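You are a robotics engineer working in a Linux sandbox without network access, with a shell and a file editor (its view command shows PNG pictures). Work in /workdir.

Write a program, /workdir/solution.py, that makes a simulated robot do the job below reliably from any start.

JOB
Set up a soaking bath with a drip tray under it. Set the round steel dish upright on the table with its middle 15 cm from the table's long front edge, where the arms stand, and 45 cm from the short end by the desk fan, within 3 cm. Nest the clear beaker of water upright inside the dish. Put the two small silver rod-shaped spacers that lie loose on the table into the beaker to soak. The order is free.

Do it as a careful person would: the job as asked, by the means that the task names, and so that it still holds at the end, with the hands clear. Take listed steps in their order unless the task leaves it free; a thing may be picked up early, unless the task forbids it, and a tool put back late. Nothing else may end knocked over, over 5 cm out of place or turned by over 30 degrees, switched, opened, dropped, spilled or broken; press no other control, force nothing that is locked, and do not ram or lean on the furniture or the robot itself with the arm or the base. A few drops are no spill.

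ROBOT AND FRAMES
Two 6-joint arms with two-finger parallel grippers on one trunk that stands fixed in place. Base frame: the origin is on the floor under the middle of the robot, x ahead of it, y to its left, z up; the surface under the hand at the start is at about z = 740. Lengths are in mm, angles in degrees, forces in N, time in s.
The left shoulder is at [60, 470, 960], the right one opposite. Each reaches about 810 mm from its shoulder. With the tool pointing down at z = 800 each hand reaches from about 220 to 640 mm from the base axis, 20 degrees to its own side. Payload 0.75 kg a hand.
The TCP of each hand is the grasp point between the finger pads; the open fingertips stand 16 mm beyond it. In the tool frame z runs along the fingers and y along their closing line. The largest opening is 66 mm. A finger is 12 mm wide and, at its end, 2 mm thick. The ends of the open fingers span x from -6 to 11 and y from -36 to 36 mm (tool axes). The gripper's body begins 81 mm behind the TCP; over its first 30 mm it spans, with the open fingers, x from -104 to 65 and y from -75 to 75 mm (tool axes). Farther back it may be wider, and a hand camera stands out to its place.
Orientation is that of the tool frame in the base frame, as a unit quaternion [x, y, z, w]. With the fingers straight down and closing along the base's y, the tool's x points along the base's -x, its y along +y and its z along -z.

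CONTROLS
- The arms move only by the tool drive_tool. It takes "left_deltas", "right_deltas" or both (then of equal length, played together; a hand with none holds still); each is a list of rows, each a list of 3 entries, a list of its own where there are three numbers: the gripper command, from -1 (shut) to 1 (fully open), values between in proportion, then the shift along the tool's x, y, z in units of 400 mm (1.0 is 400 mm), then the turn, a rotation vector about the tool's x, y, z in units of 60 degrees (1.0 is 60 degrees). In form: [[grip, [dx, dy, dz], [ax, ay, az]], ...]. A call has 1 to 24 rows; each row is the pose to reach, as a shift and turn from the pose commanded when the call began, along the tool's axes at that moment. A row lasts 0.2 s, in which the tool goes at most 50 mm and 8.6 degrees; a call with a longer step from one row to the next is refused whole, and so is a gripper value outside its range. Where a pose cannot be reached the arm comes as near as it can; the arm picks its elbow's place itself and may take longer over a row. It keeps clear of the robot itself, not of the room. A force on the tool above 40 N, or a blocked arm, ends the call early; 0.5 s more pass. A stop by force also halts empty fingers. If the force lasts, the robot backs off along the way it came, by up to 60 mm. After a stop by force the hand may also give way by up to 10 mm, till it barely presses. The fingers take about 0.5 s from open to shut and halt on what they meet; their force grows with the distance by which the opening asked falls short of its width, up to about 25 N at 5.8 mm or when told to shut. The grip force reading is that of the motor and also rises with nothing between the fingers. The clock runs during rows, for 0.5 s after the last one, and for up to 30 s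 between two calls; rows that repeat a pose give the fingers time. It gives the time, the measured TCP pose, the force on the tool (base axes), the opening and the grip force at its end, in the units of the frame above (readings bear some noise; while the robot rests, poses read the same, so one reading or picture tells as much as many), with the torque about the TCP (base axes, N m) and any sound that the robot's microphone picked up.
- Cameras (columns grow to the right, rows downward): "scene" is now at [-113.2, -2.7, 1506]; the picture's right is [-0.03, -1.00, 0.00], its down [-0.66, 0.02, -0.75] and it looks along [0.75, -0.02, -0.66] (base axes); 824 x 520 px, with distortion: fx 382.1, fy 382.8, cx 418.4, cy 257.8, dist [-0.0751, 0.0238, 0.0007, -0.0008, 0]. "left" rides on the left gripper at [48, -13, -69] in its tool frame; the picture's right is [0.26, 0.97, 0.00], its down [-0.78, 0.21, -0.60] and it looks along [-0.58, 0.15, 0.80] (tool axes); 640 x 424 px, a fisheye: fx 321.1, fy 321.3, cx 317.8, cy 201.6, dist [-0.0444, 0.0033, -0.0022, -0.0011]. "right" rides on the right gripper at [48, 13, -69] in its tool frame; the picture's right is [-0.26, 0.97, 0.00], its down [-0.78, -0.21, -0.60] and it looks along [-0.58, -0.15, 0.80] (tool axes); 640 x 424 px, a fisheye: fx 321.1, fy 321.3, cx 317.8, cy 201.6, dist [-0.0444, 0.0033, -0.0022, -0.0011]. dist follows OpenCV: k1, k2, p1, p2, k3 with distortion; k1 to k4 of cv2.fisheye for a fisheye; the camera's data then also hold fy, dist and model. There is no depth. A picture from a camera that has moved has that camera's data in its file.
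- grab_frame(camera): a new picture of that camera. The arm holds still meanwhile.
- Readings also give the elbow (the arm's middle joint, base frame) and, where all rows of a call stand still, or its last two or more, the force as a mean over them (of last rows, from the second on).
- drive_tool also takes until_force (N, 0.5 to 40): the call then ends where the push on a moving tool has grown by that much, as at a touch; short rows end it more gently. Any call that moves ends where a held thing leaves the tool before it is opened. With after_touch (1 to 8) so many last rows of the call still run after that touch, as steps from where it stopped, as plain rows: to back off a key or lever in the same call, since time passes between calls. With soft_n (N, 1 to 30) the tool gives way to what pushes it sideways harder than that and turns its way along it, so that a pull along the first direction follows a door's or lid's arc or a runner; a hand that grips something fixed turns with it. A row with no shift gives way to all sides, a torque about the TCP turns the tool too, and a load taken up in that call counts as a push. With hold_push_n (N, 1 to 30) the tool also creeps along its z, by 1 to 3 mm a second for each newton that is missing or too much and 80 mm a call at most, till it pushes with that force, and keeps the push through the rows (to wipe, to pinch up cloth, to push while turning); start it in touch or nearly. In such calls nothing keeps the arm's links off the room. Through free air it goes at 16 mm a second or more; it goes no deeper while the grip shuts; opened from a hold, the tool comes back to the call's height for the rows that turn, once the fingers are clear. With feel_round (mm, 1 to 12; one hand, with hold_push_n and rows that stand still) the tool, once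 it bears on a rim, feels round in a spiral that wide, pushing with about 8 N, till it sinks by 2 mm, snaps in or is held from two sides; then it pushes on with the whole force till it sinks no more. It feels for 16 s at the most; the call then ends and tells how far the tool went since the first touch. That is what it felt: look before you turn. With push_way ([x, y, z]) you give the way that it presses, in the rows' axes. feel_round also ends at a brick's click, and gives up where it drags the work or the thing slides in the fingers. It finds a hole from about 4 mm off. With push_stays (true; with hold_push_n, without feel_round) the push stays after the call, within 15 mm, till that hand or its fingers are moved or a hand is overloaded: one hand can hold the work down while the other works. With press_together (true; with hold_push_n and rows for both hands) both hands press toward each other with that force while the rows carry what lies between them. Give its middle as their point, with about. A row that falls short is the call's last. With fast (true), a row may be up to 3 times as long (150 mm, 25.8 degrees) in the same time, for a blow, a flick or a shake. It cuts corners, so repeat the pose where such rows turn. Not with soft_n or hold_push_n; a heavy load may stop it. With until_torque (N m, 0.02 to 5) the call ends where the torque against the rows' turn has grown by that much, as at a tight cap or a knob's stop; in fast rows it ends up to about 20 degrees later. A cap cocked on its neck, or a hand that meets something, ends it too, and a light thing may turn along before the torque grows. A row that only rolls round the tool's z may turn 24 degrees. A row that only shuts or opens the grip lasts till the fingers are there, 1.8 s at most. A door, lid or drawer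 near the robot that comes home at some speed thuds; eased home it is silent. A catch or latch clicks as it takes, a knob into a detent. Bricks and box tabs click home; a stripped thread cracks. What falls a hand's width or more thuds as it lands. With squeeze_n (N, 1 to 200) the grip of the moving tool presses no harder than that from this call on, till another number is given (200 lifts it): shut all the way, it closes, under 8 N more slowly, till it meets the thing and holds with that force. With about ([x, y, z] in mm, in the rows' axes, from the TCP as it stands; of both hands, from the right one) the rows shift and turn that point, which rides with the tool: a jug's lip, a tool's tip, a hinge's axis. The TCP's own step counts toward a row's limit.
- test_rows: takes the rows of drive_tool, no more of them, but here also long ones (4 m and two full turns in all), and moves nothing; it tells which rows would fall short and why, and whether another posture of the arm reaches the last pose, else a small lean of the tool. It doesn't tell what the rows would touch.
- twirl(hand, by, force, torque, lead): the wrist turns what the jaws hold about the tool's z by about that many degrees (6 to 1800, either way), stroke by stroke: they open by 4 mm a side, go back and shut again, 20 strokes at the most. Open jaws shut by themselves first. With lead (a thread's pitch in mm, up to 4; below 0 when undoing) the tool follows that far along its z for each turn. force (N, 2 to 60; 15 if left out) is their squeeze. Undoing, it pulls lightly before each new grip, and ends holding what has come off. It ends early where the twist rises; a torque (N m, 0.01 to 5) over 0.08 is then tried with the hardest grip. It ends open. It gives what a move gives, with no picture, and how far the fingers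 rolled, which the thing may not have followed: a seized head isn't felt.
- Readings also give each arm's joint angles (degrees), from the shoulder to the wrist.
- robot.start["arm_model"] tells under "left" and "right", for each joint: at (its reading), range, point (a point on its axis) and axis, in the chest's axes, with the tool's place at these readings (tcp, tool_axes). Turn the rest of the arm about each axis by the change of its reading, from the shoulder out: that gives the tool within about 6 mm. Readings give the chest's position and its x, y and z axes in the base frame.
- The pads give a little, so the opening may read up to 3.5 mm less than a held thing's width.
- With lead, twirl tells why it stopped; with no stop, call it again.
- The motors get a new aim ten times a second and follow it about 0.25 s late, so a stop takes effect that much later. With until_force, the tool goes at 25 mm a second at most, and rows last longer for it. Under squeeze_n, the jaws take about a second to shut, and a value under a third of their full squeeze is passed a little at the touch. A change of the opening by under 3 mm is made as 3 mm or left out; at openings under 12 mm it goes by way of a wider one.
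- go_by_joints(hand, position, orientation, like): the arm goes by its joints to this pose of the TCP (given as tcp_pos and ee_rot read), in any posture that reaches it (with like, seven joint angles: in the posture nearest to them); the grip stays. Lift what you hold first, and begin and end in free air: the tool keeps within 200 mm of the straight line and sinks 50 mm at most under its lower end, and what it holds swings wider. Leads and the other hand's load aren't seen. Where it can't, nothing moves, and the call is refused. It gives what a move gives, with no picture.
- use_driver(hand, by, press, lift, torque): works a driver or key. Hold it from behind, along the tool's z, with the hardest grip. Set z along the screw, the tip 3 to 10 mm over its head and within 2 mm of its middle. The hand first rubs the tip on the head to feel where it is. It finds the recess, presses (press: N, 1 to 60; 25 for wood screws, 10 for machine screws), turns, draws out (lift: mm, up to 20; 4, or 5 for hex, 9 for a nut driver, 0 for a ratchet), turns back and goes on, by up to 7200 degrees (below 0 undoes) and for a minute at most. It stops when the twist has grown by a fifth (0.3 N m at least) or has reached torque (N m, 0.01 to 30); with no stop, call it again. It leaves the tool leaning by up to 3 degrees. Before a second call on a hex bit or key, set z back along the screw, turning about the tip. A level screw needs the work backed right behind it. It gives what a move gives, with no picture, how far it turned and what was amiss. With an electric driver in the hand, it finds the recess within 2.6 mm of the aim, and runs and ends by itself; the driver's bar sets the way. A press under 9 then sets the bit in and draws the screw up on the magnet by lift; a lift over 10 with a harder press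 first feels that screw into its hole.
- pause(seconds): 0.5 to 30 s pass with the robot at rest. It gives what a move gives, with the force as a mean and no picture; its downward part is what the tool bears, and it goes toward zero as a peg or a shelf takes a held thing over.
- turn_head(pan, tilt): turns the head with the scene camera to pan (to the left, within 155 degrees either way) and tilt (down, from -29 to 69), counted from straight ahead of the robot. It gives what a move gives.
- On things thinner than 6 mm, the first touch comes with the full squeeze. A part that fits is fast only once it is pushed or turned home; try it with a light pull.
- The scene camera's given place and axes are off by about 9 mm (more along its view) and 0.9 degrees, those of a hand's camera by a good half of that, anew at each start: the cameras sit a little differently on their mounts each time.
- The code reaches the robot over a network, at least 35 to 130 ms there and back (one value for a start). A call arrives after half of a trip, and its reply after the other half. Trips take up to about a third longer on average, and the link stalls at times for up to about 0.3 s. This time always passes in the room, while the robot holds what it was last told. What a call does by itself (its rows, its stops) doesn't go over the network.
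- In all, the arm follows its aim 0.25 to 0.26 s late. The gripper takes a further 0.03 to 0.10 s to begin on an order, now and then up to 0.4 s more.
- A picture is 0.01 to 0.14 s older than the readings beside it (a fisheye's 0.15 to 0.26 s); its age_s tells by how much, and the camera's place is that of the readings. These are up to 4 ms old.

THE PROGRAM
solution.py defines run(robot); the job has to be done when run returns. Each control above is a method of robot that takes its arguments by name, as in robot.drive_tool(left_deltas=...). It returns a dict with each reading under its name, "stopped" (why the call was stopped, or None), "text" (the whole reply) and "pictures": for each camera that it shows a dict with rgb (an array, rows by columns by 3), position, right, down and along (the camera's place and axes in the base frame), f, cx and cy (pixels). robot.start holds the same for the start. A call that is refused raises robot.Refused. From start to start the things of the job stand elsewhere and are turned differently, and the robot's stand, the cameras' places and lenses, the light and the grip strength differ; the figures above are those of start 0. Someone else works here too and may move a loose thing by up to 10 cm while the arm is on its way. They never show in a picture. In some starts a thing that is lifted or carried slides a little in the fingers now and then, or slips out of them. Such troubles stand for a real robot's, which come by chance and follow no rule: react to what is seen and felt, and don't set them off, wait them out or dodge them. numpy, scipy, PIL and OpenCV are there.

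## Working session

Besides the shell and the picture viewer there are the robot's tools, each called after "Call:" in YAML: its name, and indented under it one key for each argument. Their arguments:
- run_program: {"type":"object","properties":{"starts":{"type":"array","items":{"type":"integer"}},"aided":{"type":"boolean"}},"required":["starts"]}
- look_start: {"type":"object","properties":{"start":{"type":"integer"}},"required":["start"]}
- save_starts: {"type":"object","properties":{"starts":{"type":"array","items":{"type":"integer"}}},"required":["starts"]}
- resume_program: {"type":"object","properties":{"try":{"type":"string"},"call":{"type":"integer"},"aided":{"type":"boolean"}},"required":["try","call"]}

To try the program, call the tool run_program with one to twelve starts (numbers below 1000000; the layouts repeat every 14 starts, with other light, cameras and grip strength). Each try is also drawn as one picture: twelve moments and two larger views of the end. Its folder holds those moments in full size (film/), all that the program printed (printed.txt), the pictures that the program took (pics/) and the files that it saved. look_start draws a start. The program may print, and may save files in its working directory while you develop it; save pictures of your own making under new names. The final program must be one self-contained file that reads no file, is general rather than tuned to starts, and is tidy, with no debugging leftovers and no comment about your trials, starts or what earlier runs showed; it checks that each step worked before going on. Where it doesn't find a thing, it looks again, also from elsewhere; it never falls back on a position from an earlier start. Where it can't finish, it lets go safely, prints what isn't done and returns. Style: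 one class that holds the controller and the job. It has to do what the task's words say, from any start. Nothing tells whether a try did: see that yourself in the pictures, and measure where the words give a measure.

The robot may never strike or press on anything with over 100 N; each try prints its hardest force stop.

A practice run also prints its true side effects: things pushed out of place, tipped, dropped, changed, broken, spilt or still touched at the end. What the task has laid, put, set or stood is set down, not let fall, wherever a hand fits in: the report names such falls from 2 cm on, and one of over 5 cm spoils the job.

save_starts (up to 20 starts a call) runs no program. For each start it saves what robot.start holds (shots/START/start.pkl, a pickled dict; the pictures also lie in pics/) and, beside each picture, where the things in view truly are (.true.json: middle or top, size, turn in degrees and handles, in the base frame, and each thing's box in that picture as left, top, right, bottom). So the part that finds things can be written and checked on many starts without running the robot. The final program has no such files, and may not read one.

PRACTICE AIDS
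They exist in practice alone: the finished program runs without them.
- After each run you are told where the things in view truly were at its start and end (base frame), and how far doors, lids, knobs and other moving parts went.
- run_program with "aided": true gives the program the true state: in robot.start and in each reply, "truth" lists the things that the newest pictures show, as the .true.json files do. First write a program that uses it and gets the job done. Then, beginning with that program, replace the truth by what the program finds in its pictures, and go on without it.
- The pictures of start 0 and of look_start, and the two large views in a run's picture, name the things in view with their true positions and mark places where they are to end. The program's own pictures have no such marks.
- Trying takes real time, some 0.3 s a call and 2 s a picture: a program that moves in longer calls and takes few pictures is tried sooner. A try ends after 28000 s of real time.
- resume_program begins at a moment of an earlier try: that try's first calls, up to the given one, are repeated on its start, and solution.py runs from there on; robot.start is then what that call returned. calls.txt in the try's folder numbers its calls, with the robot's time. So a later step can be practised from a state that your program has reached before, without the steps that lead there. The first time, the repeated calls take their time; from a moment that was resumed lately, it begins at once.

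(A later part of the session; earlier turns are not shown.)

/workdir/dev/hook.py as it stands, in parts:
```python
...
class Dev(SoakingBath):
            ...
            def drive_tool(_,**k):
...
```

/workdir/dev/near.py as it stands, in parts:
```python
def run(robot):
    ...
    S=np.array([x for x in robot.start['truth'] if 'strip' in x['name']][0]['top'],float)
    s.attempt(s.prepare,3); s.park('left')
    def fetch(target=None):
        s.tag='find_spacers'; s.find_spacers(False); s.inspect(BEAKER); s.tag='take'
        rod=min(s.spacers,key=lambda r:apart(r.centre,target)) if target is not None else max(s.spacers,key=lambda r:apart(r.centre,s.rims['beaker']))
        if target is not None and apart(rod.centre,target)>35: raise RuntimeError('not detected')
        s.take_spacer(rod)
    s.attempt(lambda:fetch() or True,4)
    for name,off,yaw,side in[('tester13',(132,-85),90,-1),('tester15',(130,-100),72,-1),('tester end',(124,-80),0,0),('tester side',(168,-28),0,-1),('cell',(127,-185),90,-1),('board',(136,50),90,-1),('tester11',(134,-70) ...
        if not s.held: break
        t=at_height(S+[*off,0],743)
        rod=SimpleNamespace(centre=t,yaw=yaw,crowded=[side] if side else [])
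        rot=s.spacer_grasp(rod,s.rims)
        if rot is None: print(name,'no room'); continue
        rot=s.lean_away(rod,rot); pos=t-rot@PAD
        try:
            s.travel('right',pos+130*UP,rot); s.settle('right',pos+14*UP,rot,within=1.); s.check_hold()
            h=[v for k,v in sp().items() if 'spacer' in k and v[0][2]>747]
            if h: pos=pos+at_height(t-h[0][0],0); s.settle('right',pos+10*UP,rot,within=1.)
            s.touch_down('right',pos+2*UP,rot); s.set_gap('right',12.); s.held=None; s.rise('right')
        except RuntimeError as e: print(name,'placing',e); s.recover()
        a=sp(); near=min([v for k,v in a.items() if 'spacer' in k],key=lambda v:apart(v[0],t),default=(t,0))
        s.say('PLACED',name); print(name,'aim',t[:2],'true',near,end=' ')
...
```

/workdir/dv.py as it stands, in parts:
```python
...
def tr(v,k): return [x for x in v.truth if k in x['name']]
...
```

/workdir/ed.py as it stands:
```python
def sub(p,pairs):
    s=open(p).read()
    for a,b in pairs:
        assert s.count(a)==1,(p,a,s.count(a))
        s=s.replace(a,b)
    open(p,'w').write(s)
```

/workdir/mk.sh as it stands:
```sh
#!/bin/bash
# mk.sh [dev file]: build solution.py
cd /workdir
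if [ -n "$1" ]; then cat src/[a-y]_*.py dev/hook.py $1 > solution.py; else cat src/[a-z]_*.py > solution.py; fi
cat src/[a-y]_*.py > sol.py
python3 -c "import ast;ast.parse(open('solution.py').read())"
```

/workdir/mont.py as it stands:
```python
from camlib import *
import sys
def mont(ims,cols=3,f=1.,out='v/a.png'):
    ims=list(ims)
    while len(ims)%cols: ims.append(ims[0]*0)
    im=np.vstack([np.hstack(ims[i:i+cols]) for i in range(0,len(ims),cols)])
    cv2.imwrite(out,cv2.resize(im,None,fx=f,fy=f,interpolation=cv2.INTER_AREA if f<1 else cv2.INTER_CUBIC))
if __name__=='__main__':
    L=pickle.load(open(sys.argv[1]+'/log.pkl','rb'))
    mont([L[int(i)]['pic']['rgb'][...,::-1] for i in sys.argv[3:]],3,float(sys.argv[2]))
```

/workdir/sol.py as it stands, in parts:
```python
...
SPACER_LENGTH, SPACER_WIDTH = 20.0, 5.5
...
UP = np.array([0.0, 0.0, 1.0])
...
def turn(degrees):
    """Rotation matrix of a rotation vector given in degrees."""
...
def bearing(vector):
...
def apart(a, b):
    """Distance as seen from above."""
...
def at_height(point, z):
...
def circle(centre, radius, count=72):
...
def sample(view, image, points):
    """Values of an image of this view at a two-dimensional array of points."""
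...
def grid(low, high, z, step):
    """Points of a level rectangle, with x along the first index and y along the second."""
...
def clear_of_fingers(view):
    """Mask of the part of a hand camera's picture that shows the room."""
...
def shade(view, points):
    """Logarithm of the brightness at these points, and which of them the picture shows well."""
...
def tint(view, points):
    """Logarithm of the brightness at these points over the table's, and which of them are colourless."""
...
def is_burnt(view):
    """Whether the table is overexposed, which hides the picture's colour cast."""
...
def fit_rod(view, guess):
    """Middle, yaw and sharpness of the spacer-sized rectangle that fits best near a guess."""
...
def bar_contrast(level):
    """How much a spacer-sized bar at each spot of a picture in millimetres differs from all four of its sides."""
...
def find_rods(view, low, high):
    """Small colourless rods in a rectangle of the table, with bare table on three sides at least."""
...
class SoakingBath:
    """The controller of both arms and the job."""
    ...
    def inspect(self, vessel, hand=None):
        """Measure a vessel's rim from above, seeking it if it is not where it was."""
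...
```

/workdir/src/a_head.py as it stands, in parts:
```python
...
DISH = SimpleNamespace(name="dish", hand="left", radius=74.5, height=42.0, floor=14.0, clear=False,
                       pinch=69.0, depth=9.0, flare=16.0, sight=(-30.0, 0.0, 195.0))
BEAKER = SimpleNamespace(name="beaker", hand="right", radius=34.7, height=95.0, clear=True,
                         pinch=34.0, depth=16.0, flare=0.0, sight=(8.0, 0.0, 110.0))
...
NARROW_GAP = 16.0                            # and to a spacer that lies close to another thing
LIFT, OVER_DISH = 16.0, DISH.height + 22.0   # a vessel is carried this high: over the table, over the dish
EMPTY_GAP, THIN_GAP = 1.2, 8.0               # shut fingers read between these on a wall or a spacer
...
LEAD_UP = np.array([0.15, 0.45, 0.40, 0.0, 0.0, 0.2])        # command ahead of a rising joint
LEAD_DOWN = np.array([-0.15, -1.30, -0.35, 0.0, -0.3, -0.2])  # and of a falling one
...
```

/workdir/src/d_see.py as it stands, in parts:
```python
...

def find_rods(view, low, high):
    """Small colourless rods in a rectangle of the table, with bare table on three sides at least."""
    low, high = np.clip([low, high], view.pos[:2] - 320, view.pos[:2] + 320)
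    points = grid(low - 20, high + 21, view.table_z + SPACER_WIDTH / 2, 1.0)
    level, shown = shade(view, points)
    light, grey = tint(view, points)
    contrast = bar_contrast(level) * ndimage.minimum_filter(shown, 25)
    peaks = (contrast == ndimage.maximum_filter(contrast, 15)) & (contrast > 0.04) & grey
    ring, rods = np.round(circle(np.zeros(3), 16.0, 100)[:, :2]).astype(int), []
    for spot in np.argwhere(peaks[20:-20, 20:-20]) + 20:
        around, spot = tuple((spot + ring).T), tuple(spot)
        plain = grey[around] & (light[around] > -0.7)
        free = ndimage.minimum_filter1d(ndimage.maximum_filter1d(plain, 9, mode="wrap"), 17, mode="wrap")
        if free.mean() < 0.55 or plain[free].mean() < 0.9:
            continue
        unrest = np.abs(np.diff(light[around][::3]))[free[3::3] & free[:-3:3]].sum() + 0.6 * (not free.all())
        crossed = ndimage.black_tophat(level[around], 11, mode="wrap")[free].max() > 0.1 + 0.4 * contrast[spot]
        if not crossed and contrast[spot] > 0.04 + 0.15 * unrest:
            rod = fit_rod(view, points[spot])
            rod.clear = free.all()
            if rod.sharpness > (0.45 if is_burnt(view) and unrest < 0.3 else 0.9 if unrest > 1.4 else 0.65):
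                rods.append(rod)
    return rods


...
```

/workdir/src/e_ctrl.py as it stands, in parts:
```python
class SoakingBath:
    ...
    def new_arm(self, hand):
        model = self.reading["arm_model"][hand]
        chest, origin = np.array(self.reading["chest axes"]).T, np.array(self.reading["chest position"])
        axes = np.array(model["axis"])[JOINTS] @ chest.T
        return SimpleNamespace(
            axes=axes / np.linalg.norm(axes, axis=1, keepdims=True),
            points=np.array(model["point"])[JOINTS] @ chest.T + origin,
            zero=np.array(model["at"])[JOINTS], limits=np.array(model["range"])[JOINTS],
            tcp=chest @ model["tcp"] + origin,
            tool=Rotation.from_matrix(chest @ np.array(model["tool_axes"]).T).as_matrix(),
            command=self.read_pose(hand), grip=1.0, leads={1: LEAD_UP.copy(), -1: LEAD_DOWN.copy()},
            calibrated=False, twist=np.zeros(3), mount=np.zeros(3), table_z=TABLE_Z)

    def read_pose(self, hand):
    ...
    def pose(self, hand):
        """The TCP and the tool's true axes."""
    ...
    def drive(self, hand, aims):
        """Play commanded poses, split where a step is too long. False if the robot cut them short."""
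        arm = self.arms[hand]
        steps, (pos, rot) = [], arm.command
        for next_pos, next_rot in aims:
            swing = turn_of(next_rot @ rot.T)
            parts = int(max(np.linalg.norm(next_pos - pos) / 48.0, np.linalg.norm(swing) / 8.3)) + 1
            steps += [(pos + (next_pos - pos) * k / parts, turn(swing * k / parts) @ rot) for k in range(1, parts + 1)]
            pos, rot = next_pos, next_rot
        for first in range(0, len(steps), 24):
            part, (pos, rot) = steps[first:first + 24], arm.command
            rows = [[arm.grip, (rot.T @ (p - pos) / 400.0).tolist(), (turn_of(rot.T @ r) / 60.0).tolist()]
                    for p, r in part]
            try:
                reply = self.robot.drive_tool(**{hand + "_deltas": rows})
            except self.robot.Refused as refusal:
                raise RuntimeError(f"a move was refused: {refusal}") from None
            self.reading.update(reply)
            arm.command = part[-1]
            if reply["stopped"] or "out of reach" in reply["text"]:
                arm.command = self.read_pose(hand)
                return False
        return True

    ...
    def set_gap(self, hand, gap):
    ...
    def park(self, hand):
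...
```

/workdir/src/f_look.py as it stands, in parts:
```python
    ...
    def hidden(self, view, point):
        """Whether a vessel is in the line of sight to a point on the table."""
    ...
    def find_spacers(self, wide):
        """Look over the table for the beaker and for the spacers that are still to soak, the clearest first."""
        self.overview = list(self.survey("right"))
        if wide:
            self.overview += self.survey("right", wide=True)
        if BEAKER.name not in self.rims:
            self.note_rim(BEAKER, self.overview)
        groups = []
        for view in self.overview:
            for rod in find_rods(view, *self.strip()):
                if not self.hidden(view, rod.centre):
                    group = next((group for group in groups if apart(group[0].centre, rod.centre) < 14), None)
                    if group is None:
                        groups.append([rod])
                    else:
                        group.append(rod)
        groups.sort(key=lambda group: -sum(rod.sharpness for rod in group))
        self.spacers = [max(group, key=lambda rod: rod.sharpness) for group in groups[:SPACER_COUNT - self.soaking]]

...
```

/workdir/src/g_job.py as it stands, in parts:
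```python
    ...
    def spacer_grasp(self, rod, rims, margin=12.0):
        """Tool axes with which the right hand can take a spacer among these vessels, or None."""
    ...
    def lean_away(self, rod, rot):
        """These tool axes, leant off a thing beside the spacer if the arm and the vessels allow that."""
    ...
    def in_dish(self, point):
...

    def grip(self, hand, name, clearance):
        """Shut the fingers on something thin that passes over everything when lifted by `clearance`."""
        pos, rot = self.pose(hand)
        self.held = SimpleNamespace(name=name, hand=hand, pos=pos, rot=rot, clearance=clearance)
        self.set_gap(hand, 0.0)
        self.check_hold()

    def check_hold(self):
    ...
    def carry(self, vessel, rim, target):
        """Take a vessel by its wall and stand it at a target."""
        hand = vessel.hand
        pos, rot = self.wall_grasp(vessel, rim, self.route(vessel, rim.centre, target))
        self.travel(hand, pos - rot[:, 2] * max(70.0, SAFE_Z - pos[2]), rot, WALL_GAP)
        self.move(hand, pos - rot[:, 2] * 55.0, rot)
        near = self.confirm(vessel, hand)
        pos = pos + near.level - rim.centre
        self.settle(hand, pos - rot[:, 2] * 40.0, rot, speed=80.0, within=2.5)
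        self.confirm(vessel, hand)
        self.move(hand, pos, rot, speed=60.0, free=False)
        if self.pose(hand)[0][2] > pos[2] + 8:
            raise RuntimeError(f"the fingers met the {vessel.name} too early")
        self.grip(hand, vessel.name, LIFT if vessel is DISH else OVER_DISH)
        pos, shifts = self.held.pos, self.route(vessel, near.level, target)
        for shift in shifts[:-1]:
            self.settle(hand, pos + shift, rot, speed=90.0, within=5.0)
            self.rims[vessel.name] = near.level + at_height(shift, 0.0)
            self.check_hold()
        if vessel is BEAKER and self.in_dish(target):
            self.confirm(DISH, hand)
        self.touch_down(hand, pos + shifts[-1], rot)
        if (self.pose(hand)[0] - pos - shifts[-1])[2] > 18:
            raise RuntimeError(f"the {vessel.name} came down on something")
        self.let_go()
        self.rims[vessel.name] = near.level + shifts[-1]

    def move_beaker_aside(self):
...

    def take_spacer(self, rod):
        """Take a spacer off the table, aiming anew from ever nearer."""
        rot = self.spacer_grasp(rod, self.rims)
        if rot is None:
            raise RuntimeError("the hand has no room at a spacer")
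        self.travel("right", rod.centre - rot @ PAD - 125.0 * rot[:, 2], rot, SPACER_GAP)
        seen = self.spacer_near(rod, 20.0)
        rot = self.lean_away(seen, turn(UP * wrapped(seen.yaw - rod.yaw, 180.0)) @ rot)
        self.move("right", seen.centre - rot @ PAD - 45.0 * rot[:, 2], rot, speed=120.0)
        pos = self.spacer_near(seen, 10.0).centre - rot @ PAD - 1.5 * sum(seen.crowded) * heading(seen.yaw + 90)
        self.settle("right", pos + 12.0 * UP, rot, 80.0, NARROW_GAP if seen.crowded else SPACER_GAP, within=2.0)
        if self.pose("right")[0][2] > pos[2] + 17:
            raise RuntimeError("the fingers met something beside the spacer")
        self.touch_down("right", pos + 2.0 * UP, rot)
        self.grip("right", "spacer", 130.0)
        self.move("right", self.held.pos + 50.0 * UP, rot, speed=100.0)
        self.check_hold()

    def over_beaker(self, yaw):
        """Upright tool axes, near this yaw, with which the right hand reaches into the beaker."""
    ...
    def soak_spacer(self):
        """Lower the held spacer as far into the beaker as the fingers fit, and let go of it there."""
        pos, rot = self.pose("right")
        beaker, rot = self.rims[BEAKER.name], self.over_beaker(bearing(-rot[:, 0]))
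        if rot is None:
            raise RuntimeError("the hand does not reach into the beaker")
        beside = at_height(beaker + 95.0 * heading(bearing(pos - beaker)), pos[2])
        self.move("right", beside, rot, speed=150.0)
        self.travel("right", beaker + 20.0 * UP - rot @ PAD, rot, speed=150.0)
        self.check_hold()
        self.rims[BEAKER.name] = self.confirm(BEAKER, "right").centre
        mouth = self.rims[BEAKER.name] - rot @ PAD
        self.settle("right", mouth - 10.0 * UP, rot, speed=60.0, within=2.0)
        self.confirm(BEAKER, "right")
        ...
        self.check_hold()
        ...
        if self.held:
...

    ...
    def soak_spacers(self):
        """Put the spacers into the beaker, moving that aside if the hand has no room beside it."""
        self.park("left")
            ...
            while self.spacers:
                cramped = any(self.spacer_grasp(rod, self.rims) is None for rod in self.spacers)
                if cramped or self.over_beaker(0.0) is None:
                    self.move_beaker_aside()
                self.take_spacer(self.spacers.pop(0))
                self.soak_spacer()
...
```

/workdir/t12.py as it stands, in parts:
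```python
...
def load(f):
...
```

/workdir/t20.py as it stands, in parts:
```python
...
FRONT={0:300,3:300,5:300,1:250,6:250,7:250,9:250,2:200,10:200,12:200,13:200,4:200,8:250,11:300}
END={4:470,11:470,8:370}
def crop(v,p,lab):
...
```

View /workdir/v/a.png

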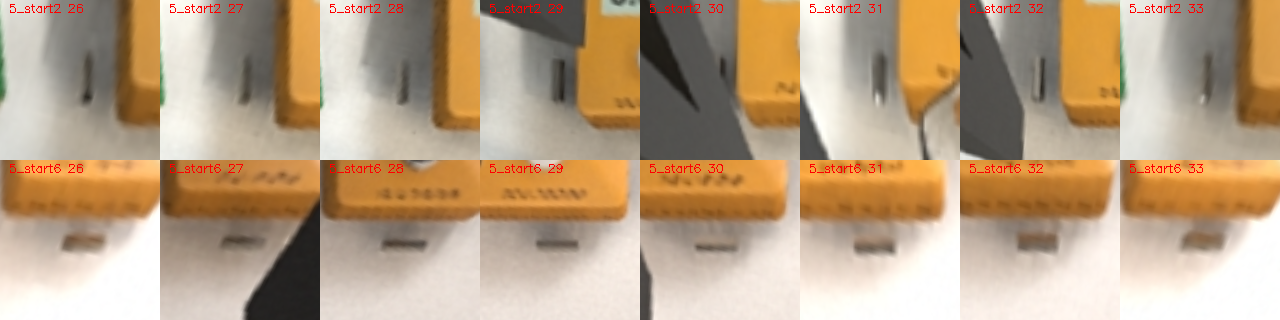

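```bash
cd /workdir && cat > t34.py <<'E'
from dv import *
from t20 import crop,FRONT,END
from t14 import each
import os,time
def lazy(run):
    for i,d in enumerate(pickle.load(open(run+'/log.pkl','rb'))):
        if d['cam']=='right' and d['tag'] in('find_spacers','spacer_near','take'):
            v=SimpleNamespace(**d); v.u8=v.rgb; v.rgb=v.rgb.astype(np.float32); v.grey=v.rgb.mean(2); v.clear=clear_of_fingers(v)
            v.table_rgb=np.percentile(v.rgb[v.clear>0.5],75,axis=0); v.run=run; v.i=i; yield v
if __name__=='__main__':
  ims=[];n=0;t=time.time()
  for run in sorted(sum([glob.glob('runs/'+p) for p in sys.argv[2:]],[])):
    for v in lazy(run):
        k=int(v.run.split('start')[1])%14; c=np.array([FRONT[k],END.get(k,420.)]); n+=1
        for r in find_rods(v,c-[0,1050],c+[340,-10]):
            if not r.clear: ims.append(cv2.resize(crop(v,r.centre,'%.2f'%r.sharpness),(120,120)))
    print(run,n,len(ims),int(time.time()-t),flush=True)
  pickle.dump(ims,open(sys.argv[1],'wb'))
E
export OMP_NUM_THREADS=1 OPENBLAS_NUM_THREADS=1; (timeout 550 python3 t34.py v/x1.pkl '014_*' | tail -2) & (timeout 550 python3 t34.py v/x2.pkl '015_*' '013_*' | tail -2); wait; python3 -c "
from dv import *
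ims=pickle.load(open('v/x1.pkl','rb'))+pickle.load(open('v/x2.pkl','rb')); print(len(ims)); mont(ims[:120],12,1)"
```

```text
runs/015_start2 154 6 127
runs/015_start6 221 30 181
runs/014_start110 200 9 171
runs/014_start111 274 21 233
51
```

View /workdir/v/a.png

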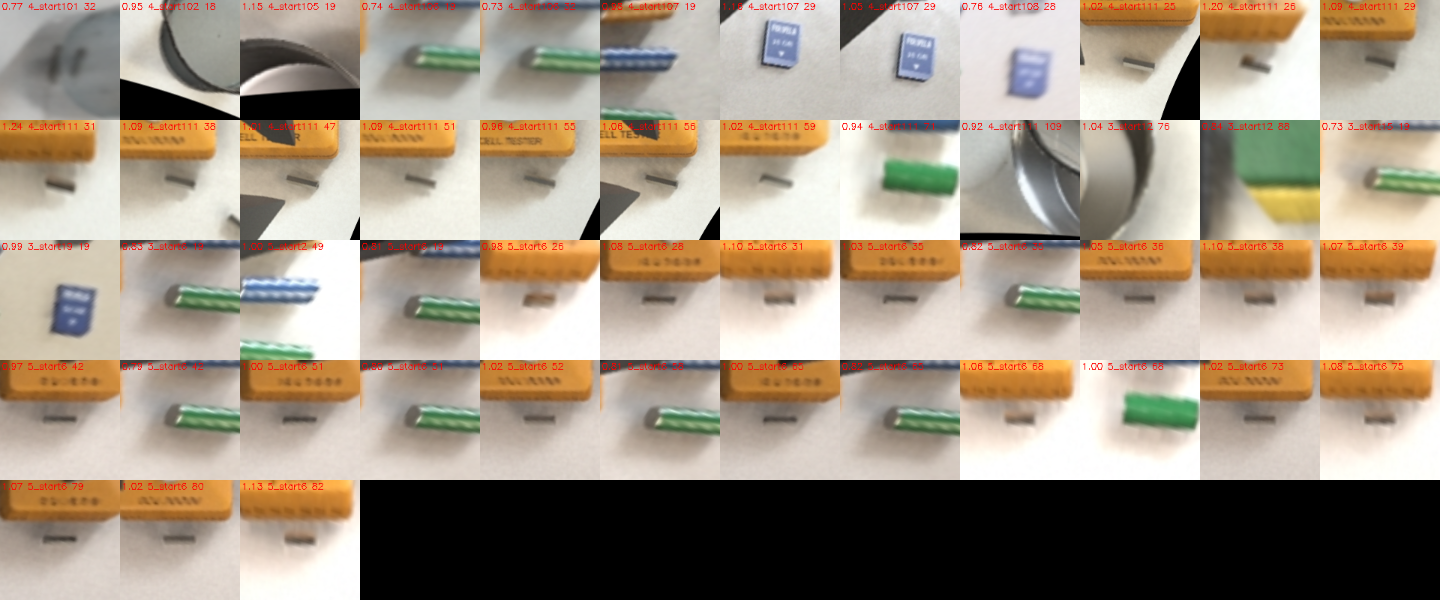

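```bash
cd /workdir && cat > t35.py <<'E'
from dv import *
from t20 import crop,FRONT,END
from t34 import lazy
out=[]
for run in sorted(sum([glob.glob('runs/'+p) for p in sys.argv[2:]],[])):
  for view in lazy(run):
    k=int(run.split('start')[1])%14; c=np.array([FRONT[k],END.get(k,420.)]); low,high=c-[0,1050],c+[340,-10]
    low, high = np.clip([low, high], view.pos[:2] - 320, view.pos[:2] + 320)
    points = grid(low - 20, high + 21, view.table_z + SPACER_WIDTH / 2, 1.0)
    level, shown = shade(view, points); light, grey = tint(view, points)
    contrast = bar_contrast(level) * ndimage.minimum_filter(shown, 25)
    peaks = (contrast == ndimage.maximum_filter(contrast, 15)) & (contrast > 0.08)
    ring=np.round(circle(np.zeros(3), 16.0, 100)[:, :2]).astype(int)
    for spot in np.argwhere(peaks[20:-20, 20:-20]) + 20:
        around, spot = tuple((spot + ring).T), tuple(spot)
        plain = grey[around] & (light[around] > -0.7)
        if plain.mean()<0.4: continue
        rod=fit_rod(view,points[spot])
        P=rod.centre+grid((-24,-24),(24.1,24.1),0.,1.)@turn(UP*rod.yaw).T
        L,G=tint(view,P); col=np.log((cv2.blur(sample(view, view.rgb, P), (3, 3)) + 12.0) / (view.table_rgb + 12.0))
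        out.append(dict(run=run[5:],i=view.i,c=rod.centre,sharp=rod.sharpness,con=contrast[spot],grey=grey[spot],plain=plain.mean(),L=L,G=G,ptp=np.ptp(col,axis=2),lev=shade(view,P)[0],S=shade(view,P)[1],im=cv2.resize(crop(view,rod.centre,''),(120,120)),burnt=is_burnt(view),front=c[0],end=c[1],
          true=[x['centre'] for x in tr(view,'spacer')]))
pickle.dump(out,open(sys.argv[1],'wb')); print(len(out))
E
export OMP_NUM_THREADS=1 OPENBLAS_NUM_THREADS=1; (timeout 570 python3 t35.py v/x1.pkl '014_*' | tail -2) & (timeout 570 python3 t35.py v/x2.pkl '015_*' '013_*' | tail -2); wait
```

```text
(no output)
```

```bash
cd /workdir && sed -i 's/& (contrast > 0.08)$/\& (contrast > 0.08) \& grey/; s/if plain.mean()<0.4: continue/if plain.mean()<0.5: continue/' t35.py && export OMP_NUM_THREADS=1 OPENBLAS_NUM_THREADS=1; (python3 t35.py v/x1.pkl '014_*' | tail -2) & (python3 t35.py v/x2.pkl '015_*' '013_*' | tail -2); wait
```

```text
Still running in the background as job /tmp/bash_jobs.1000/1eb0c2e03b59 (pid 5056).
```

```bash
cd /workdir && cat /tmp/bash_jobs.1000/1eb0c2e03b59/std*; cat > t36.py <<'E'
from dv import *
D=pickle.load(open('v/x1.pkl','rb'))+pickle.load(open('v/x2.pkl','rb'))
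x,y=np.abs(np.mgrid[-24:25,-24:25])
def outline(a,b): return np.maximum(x-a,y-b)==0
for d in D:
    body=(x<=8)&(y<=1); o=outline(14,6)
    d['edge_grey']=d['G'][o].mean(); d['margin']=np.percentile(d['L'][o],3)-np.median(d['L'][body]); d['body_grey']=d['G'][body].mean()
    d['shown']=d['S'][(x<=14)&(y<=6)].mean()
C=[d for d in D if d['plain']<=0.93 and d['sharp']>0.65]
print(len(D),len(C))
C.sort(key=lambda d:-(d['margin'] if d['edge_grey']>0.75 else d['margin']-1))
ims=[]
for d in C[:96]:
    im=d['im'].copy(); cv2.putText(im,'m%.2f g%.2f'%(d['margin'],d['edge_grey']),(2,100),0,.42,(255,0,0),1);cv2.putText(im,'s%.2f c%.2f'%(d['sharp'],d['con']),(2,115),0,.42,(255,0,0),1); ims.append(im)
mont(ims,12,1)
E
python3 t36.py
```

```text
2884Traceback (most recent call last):
  File "/workdir/t36.py", line 7, in <module>
    d['edge_grey']=d['G'][o].mean(); d['margin']=np.percentile(d['L'][o],3)-np.median(d['L'][body]); d['body_grey']=d['G'][body].mean()
                   ~^^^^^
IndexError: only integers, slices (`:`), ellipsis (`...`), numpy.newaxis (`None`) and integer or boolean arrays are valid indices
```

View /workdir/v/a.png

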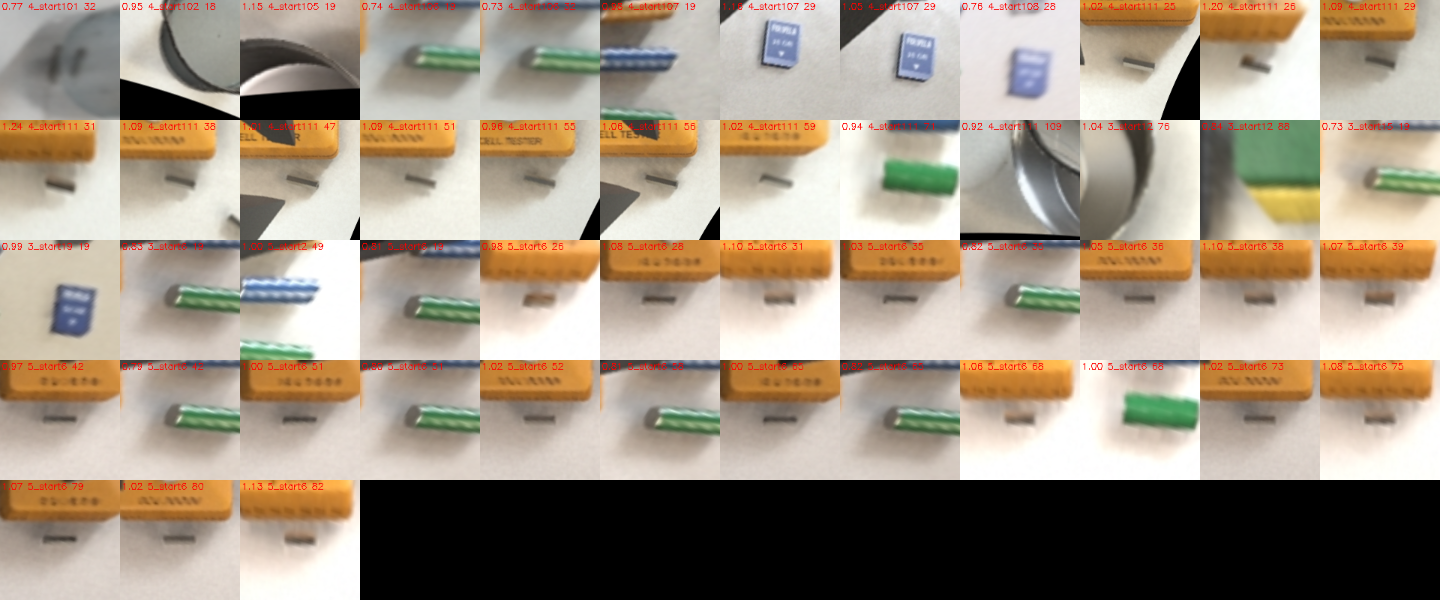

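```bash
cd /workdir && ls -la v/x1.pkl v/x2.pkl; sed -i "s/^x,y=/D=[d for d in D if isinstance(d,dict)]; print(sorted({d['run'] for d in D}))\nx,y=/" t36.py; python3 t36.py
```

```text
-rw-r--r-- 1 agent agent 222755167 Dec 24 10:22 v/x1.pkl
-rw-r--r-- 1 agent agent   1297358 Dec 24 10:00 v/x2.pkl
['014_start100', '014_start101', '014_start102', '014_start103', '014_start104', '014_start105', '014_start106', '014_start107', '014_start108', '014_start109', '014_start110', '014_start111']
2884 1044
```

```bash
cd /workdir && export OMP_NUM_THREADS=1 OPENBLAS_NUM_THREADS=1; timeout 560 python3 t35.py v/x2.pkl '015_*' && python3 t36.py
```

```text
1391
['014_start100', '014_start101', '014_start102', '014_start103', '014_start104', '014_start105', '014_start106', '014_start107', '014_start108', '014_start109', '014_start110', '014_start111', '015_start2', '015_start6']
4275 1680
```

View /workdir/v/a.png

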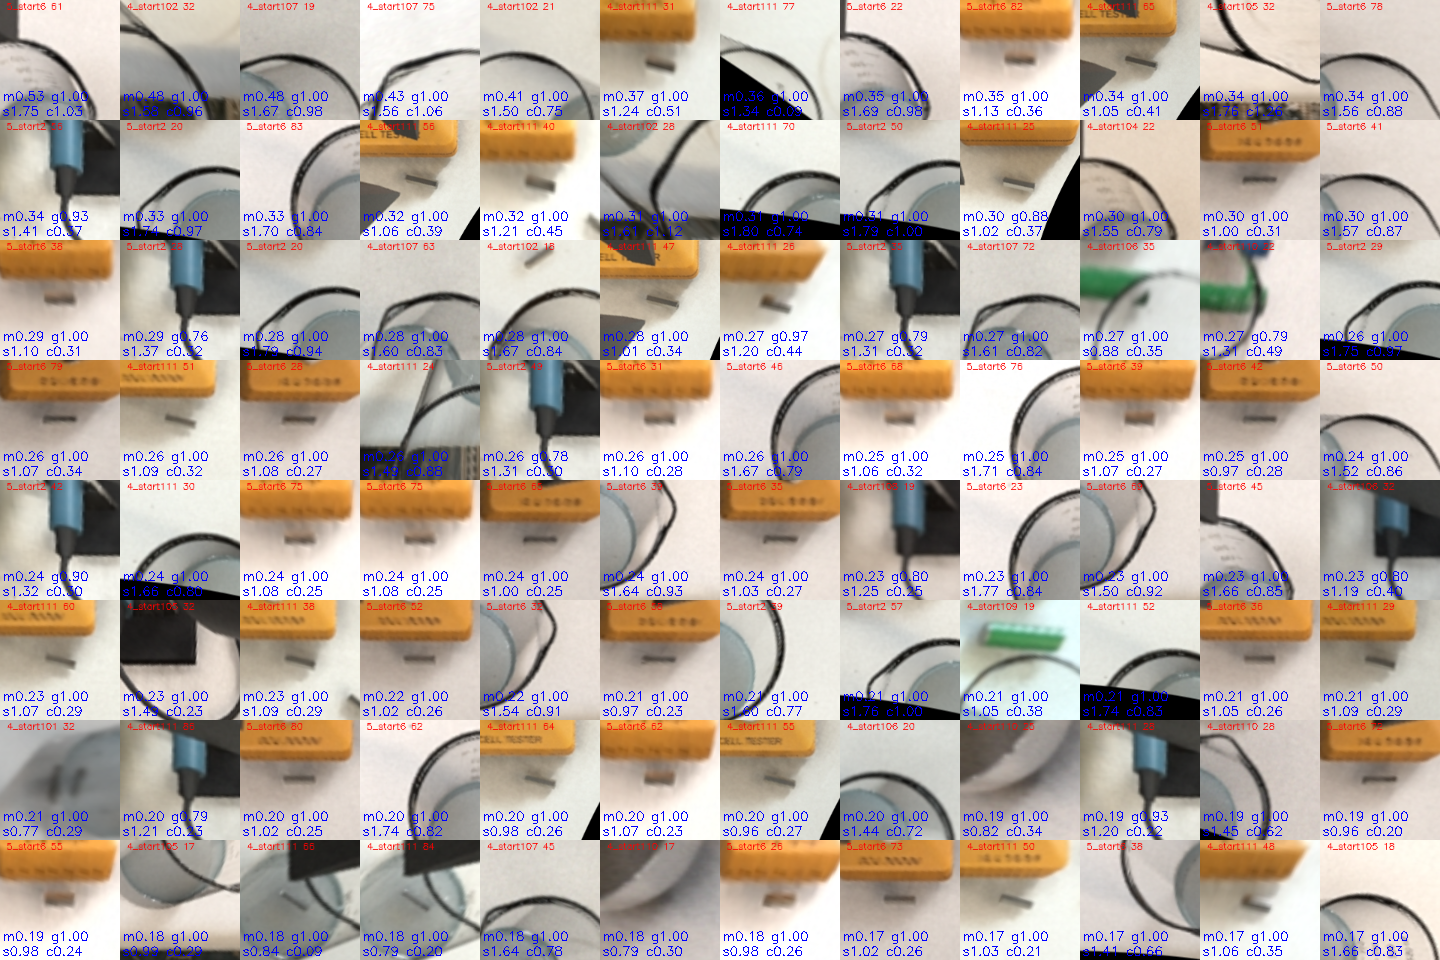

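```bash
cd /workdir && cat > t36.py <<'E'
from dv import *
D=pickle.load(open('v/x1.pkl','rb'))+pickle.load(open('v/x2.pkl','rb'))
x,y=np.abs(np.mgrid[-24:25,-24:25])
body=(x<=8)&(y<=1); o=np.maximum(x-14,y-6)==0
for d in D:
    L=d['L']; d['eg']=d['G'][o].mean(); d['med']=np.median(L[o]); d['depth']=d['med']-L[body].mean(); d['dip']=(d['med']-L[o].min())/max(d['depth'],.01)
    d['shown']=d['S'][o].all()
C=[d for d in D if d['plain']<=0.93 and d['sharp']>0.65 and d['eg']>.9 and d['depth']>.12 and d['shown']]
C.sort(key=lambda d:d['dip']); print(len(C))
ims=[]
for d in C[:84]:
    im=d['im'].copy(); cv2.putText(im,'d%.2f m%.2f'%(d['dip'],d['med']),(2,100),0,.42,(255,0,0),1);cv2.putText(im,'s%.2f D%.2f'%(d['sharp'],d['depth']),(2,115),0,.42,(255,0,0),1); ims.append(im)
mont(ims,12,1)
for d in D:
    if d['run']=='015_start2' and apart(d['c'],(504,-198))<10: print(d['i'],*['%s %.2f'%(k,d[k]) for k in('plain','sharp','eg','med','depth','dip')])
E
python3 t36.py
```

```text
1035
27 plain 0.57 sharp 0.90 eg 1.00 med -0.72 depth 0.36 dip 0.78
28 plain 0.61 sharp 0.92 eg 1.00 med -0.70 depth 0.31 dip 0.60
29 plain 0.51 sharp 1.24 eg 1.00 med -0.64 depth 0.53 dip 0.77
34 plain 0.57 sharp 0.82 eg 1.00 med -0.69 depth 0.31 dip 0.88
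35 plain 0.58 sharp 0.91 eg 1.00 med -0.70 depth 0.34 dip 0.86
36 plain 0.53 sharp 1.26 eg 1.00 med -0.64 depth 0.47 dip 0.72
41 plain 0.56 sharp 0.96 eg 1.00 med -0.66 depth 0.44 dip 0.79
42 plain 0.59 sharp 0.99 eg 1.00 med -0.69 depth 0.35 dip 0.70
43 plain 0.51 sharp 1.26 eg 1.00 med -0.63 depth 0.51 dip 0.79
48 plain 0.54 sharp 0.91 eg 1.00 med -0.71 depth 0.41 dip 0.68
49 plain 0.58 sharp 0.92 eg 1.00 med -0.71 depth 0.35 dip 0.61
50 plain 0.53 sharp 1.27 eg 1.00 med -0.67 depth 0.53 dip 1.11
56 plain 0.59 sharp 0.84 eg 1.00 med -0.67 depth 0.32 dip 0.92
57 plain 0.51 sharp 1.13 eg 1.00 med -0.71 depth 0.40 dip 0.82
```

View /workdir/v/a.png

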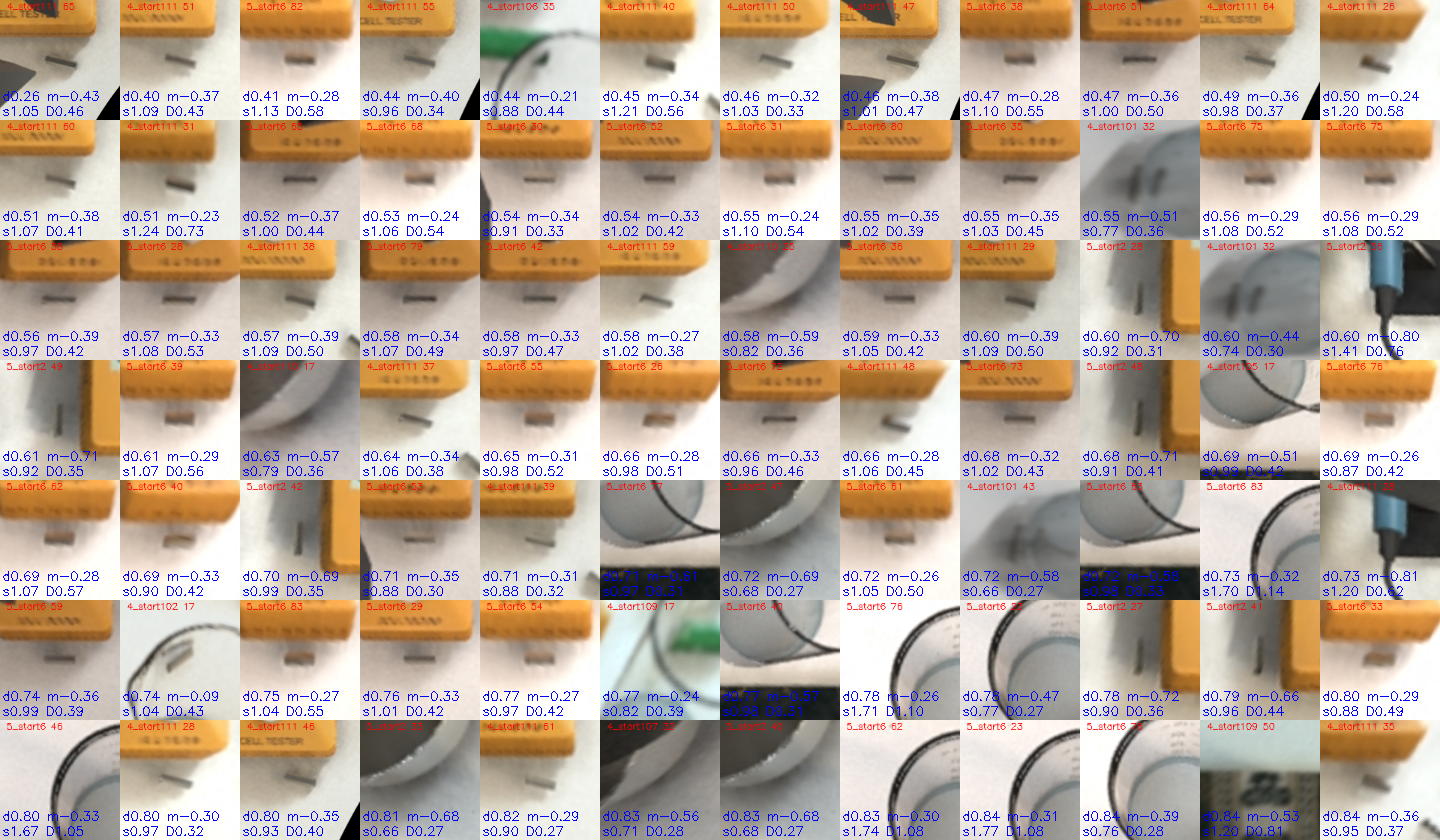

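```bash
cd /workdir && cat > t36.py <<'E'
from dv import *
D=pickle.load(open('v/x1.pkl','rb'))+pickle.load(open('v/x2.pkl','rb'))
X,Y=np.mgrid[-24:25,-24:25]; x,y=abs(X),abs(Y)
body=(x<=8)&(y<=1); o=np.maximum(x-14,y-6)==0
B=np.c_[np.ones(o.sum()),X[o],Y[o]]
for d in D:
    L=d['L']; d['eg']=d['G'][o].mean(); r=L[o]-B@np.linalg.lstsq(B,L[o])[0]; d['med']=L[o].mean(); d['depth']=d['med']-L[body].mean(); d['dip']=np.ptp(r)/max(d['depth'],.01)
    d['shown']=d['S'][o].all()
C=[d for d in D if d['plain']<=0.93 and d['sharp']>0.65 and d['eg']>.9 and d['depth']>.12 and d['shown']]
C.sort(key=lambda d:d['dip']); print(len(C),len([d for d in D if d['con']>.15]),len(D))
ims=[]
for d in C[36:96]:
    im=d['im'].copy(); cv2.putText(im,'d%.2f c%.2f'%(d['dip'],d['con']),(2,100),0,.42,(255,0,0),1);cv2.putText(im,'s%.2f D%.2f'%(d['sharp'],d['depth']),(2,115),0,.42,(255,0,0),1); ims.append(im)
print([(d['run'][9:],np.round(d['c'][:2]).tolist(),round(float(d['dip']),2)) for d in C[:36] if min(apart(d['c'],p) for p in((504,-198),(520,-253),(463,-267)))>10])
mont(ims,12,1)
E
python3 t36.py
```

```text
1003 3280 4275
[('106', [525.0, -427.0], 0.45)]
```

View /workdir/v/a.png

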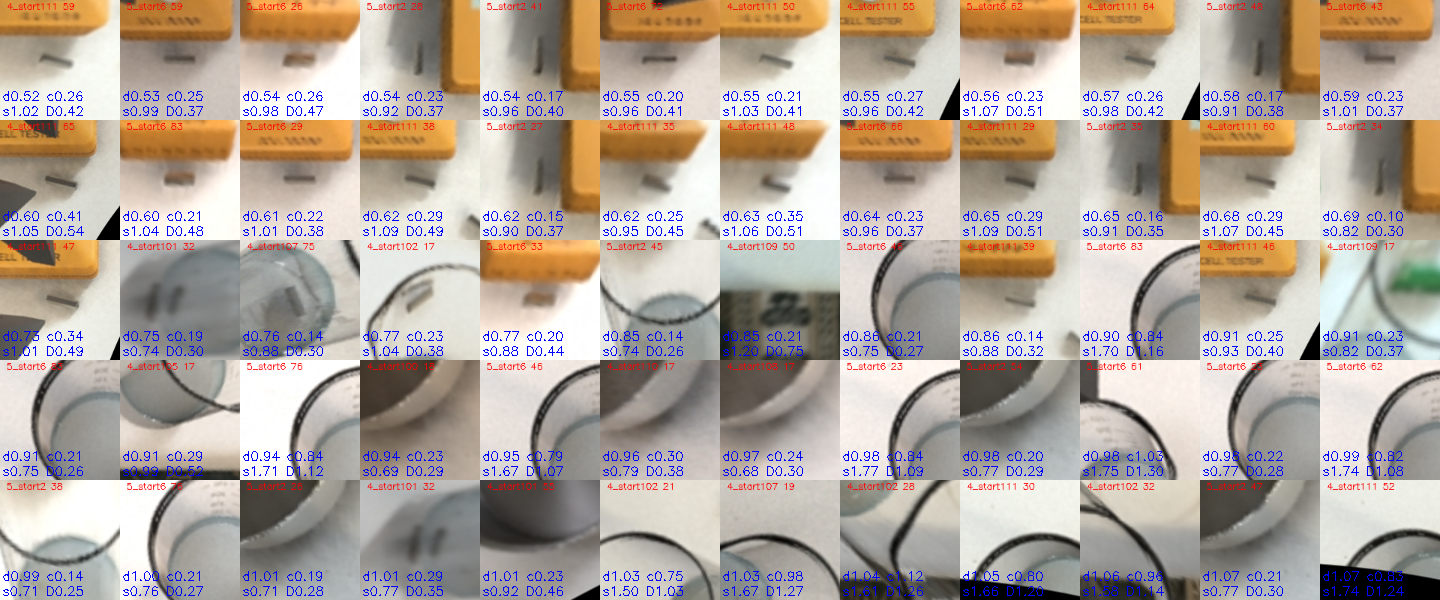

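```bash
cd /workdir && rm -f v/x1.pkl v/x2.pkl v/cand.pkl && python3 - <<'E'
from ed import sub
sub('src/d_see.py',[('''    """Small colourless rods in a rectangle of the table, with bare table on three sides at least."""''',
'''    """Small colourless rods in a rectangle of the table, each alone or standing out from a thing beside it."""'''),
('''        plain = grey[around] & (light[around] > -0.7)
        free = ndimage.minimum_filter1d(ndimage.maximum_filter1d(plain, 9, mode="wrap"), 17, mode="wrap")
        if free.mean() < 0.55 or plain[free].mean() < 0.9:
            continue
        unrest = np.abs(np.diff(light[around][::3]))[free[3::3] & free[:-3:3]].sum() + 0.6 * (not free.all())
        crossed = ndimage.black_tophat(level[around], 11, mode="wrap")[free].max() > 0.1 + 0.4 * contrast[spot]
        if not crossed and contrast[spot] > 0.04 + 0.15 * unrest:
            rod = fit_rod(view, points[spot])
            rod.clear = free.all()
            if rod.sharpness > (0.45 if is_burnt(view) and unrest < 0.3 else 0.9 if unrest > 1.4 else 0.65):
                rods.append(rod)
''','''        bare = np.mean(grey[around] & (light[around] > -0.7))
        unrest = np.abs(np.diff(light[around][::3])).sum()
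        crossed = ndimage.black_tophat(level[around], 11, mode="wrap").max() > 0.1 + 0.4 * contrast[spot]
        alone = bare > 0.9 and not crossed and contrast[spot] > 0.04 + 0.15 * unrest
        if alone or (bare > 0.45 and 0.14 < contrast[spot] < 0.6):
            rod = fit_rod(view, points[spot])
            least = 0.45 if is_burnt(view) and unrest < 0.3 else 0.9 if unrest > 1.4 else 0.65
            if (alone and rod.sharpness > least) or stands_out(view, rod):
                rods.append(rod)
'''),
('''def find_rods(''','''def stands_out(view, rod):
    """Whether a rod is sharp, and clearly darker than an even, colourless margin close around it."""
    flat = grid((-15, -7), (16, 8), 0.0, 1.0)
    light, grey = tint(view, rod.centre + flat @ turn(UP * rod.yaw).T)
    margin = (np.abs(flat[..., :2]) - (14, 6)).max(2) == 0
    slope = flat[margin] + UP
    ripple = np.ptp(light[margin] - slope @ np.linalg.lstsq(slope, light[margin], rcond=None)[0])
    depth = light[margin].mean() - light[7:-7, 6:-6].mean()
    return rod.sharpness > 0.85 and grey[margin].mean() > 0.9 and depth > max(0.25, 1.5 * ripple)


def find_rods(''')])
sub('src/a_head.py',[('''LIFT, OVER_DISH =''','''GENTLE, FIRM = 9.0, 200.0                    # squeeze, in newtons, for a spacer and for a vessel
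LIFT, OVER_DISH =''')])
sub('src/e_ctrl.py',[('''            command=self.read_pose(hand), grip=1.0, leads={1: LEAD_UP.copy(), -1: LEAD_DOWN.copy()},''',
'''            command=self.read_pose(hand), grip=1.0, squeeze=FIRM, leads={1: LEAD_UP.copy(), -1: LEAD_DOWN.copy()},'''),
('''self.robot.drive_tool(**{hand + "_deltas": rows})''','''self.robot.drive_tool(**{hand + "_deltas": rows}, squeeze_n=arm.squeeze)''')])
sub('src/g_job.py',[('''    def grip(self, hand, name, clearance):''','''    def grip(self, hand, name, squeeze, clearance):'''),
('''        self.set_gap(hand, 0.0)
        self.check_hold()
''','''        self.arms[hand].squeeze = squeeze
        self.set_gap(hand, 0.0)
        self.check_hold()
'''),('self.grip(hand, vessel.name, LIFT if','self.grip(hand, vessel.name, FIRM, LIFT if'),('self.grip("right", "spacer", 130.0)','self.grip("right", "spacer", GENTLE, 130.0)'),
('''        """Lower the held spacer as far into the beaker as the fingers fit, and let go of it there."""
        pos, rot = self.pose("right")
        beaker, rot = self.rims[BEAKER.name], self.over_beaker(bearing(-rot[:, 0]))
''','''        """Lower the held spacer as far into the beaker as the fingers fit, and let go of it there.

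        On the way it points across the table, so that it could not roll toward the front edge.
        """
        pos, rot = self.pose("right")
        beaker, rot = self.rims[BEAKER.name], self.over_beaker(np.clip(bearing(-rot[:, 0]), -20.0, 20.0))
'''),
('''    def take_spacer(self, rod):''','''    def move_dish_aside(self):
        self.park("right")
        rim = self.inspect(DISH)
        self.carry(DISH, rim, np.array([self.goal[0], rim.centre[1] + 90.0, rim.centre[2]]))
        self.park("left")

    def make_room(self, rod):
        """Move a vessel that keeps the right hand from taking this spacer, or that it cannot reach into."""
        if self.spacer_grasp(rod, {}) is None:
            raise RuntimeError("a spacer lies out of reach")
        beaker = self.rims[BEAKER.name]
        by_dish = self.spacer_grasp(rod, {DISH.name: self.rims[DISH.name]}) is None
        if by_dish and self.in_dish(beaker):
            self.move_beaker_aside()
        if by_dish:
            self.move_dish_aside()
        if self.spacer_grasp(rod, self.rims) is None or self.over_beaker(0.0) is None:
            self.move_beaker_aside()

    def take_spacer(self, rod):'''),
('''                cramped = any(self.spacer_grasp(rod, self.rims) is None for rod in self.spacers)
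                if cramped or self.over_beaker(0.0) is None:
                    self.move_beaker_aside()
''','''                self.make_room(self.spacers[0])
'''),
('''        """Put the spacers into the beaker, moving that aside if the hand has no room beside it."""''','''        """Put the spacers into the beaker; whether both are in it."""''')])
E
./mk.sh dev/full.py; awk 'length>120{print FILENAME": "FNR": "length}' src/*.py; sed -n '/def make_room/,/def take_spacer/p;/def soak_spacers/,/def place_dish/p' src/g_job.py
```

```text
    def make_room(self, rod):
        """Move a vessel that keeps the right hand from taking this spacer, or that it cannot reach into."""
        if self.spacer_grasp(rod, {}) is None:
            raise RuntimeError("a spacer lies out of reach")
        beaker = self.rims[BEAKER.name]
        by_dish = self.spacer_grasp(rod, {DISH.name: self.rims[DISH.name]}) is None
        if by_dish and self.in_dish(beaker):
            self.move_beaker_aside()
        if by_dish:
            self.move_dish_aside()
        if self.spacer_grasp(rod, self.rims) is None or self.over_beaker(0.0) is None:
            self.move_beaker_aside()

    def take_spacer(self, rod):
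    def soak_spacers(self):
        """Put the spacers into the beaker; whether both are in it."""
        self.park("left")
        for wide in (False, True):
            self.find_spacers(wide)
            rim = self.inspect(BEAKER)
            self.arms["right"].table_z = rim.centre[2] - BEAKER.height - DISH.floor * self.in_dish(rim.centre)
            while self.spacers:
                self.make_room(self.spacers[0])
                self.take_spacer(self.spacers.pop(0))
                self.soak_spacer()
            if self.soaking == SPACER_COUNT:
                return True
        rim = self.inspect(BEAKER)
        return rods_in_beaker(rim.view, rim.centre) > SPACER_COUNT - 0.65

    def place_dish(self):
```

```bash
cd /workdir && python3 - <<'E'
from ed import sub
sub('src/g_job.py',[('''        if self.spacer_grasp(rod, {}) is None:
            raise RuntimeError("a spacer lies out of reach")
        beaker = self.rims[BEAKER.name]
        by_dish = self.spacer_grasp(rod, {DISH.name: self.rims[DISH.name]}) is None
        if by_dish and self.in_dish(beaker):
            self.move_beaker_aside()
        if by_dish:
            self.move_dish_aside()
''','''        if self.spacer_grasp(rod, {DISH.name: self.rims[DISH.name]}) is None:
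            if self.in_dish(self.rims[BEAKER.name]):
                self.move_beaker_aside()
            self.move_dish_aside()
''')])
sub('src/f_look.py',[('''                if not self.hidden(view, rod.centre):''','''                if not self.hidden(view, rod.centre) and self.spacer_grasp(rod, {}) is not None:''')])
sub('dev/near.py',[("        s.take_spacer(rod)","        s.make_room(rod); s.take_spacer(rod)"),("('tester11',(134,-70),90,-1)]","('tester11',(134,-70),90,-1),('dish',None,0,1)]"),
("        t=at_height(S+[*off,0],743)","        t=at_height(S+[*off,0],743) if off else at_height(s.rims['dish']+[0,-100,0],743)"),
("rot=s.spacer_grasp(rod,s.rims)\n","rot=s.spacer_grasp(rod,s.rims if off else {})\n        if not off and rot is not None: rot=turn([14,0,0])@rot\n"),("        rot=s.lean_away(rod,rot); pos","        rot=s.lean_away(rod,rot) if off else rot; pos")])
E
./mk.sh dev/near.py; python3 - <<'E'
from dv import *
st=pickle.load(open('shots/2/start.pkl','rb'))
s=SoakingBath(SimpleNamespace(start=st))
for x in range(220,621,50):
    row=''
    for y in range(-760,241,40):
        ok=[s.spacer_grasp(SimpleNamespace(centre=np.array([x,y,743.]),yaw=a),{}) is not None for a in(0,60,120)]
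        row+=' '+str(sum(ok))
    print(x,row)
print('y from -760 step 40')
E
```

```text
220  3 3 3 3 3 3 3 3 3 3 3 3 3 3 3 3 3 3 3 3 3 3 3 0 0 0
270  3 3 3 3 3 3 3 3 3 3 3 3 3 3 3 3 3 3 3 3 3 3 3 0 0 0
320  3 3 3 3 3 3 3 3 3 3 3 3 3 3 3 3 3 3 3 3 3 3 0 0 0 0
370  3 3 3 3 3 3 3 3 3 3 3 3 3 3 3 3 3 3 3 3 3 3 0 0 0 0
420  3 3 3 3 3 3 3 3 3 3 3 3 3 3 3 3 3 3 3 3 3 0 0 0 0 0
470  3 3 3 3 3 3 3 3 3 3 3 3 3 3 3 3 3 3 3 3 0 0 0 0 0 0
520  3 3 3 3 3 3 3 3 3 3 3 3 3 3 3 3 3 3 3 0 0 0 0 0 0 0
570  3 3 3 3 3 3 3 3 3 3 3 3 3 3 3 3 3 0 0 0 0 0 0 0 0 0
620  3 3 3 3 3 3 3 3 3 3 3 3 3 3 3 2 0 0 0 0 0 0 0 0 0 0
y from -760 step 40
```

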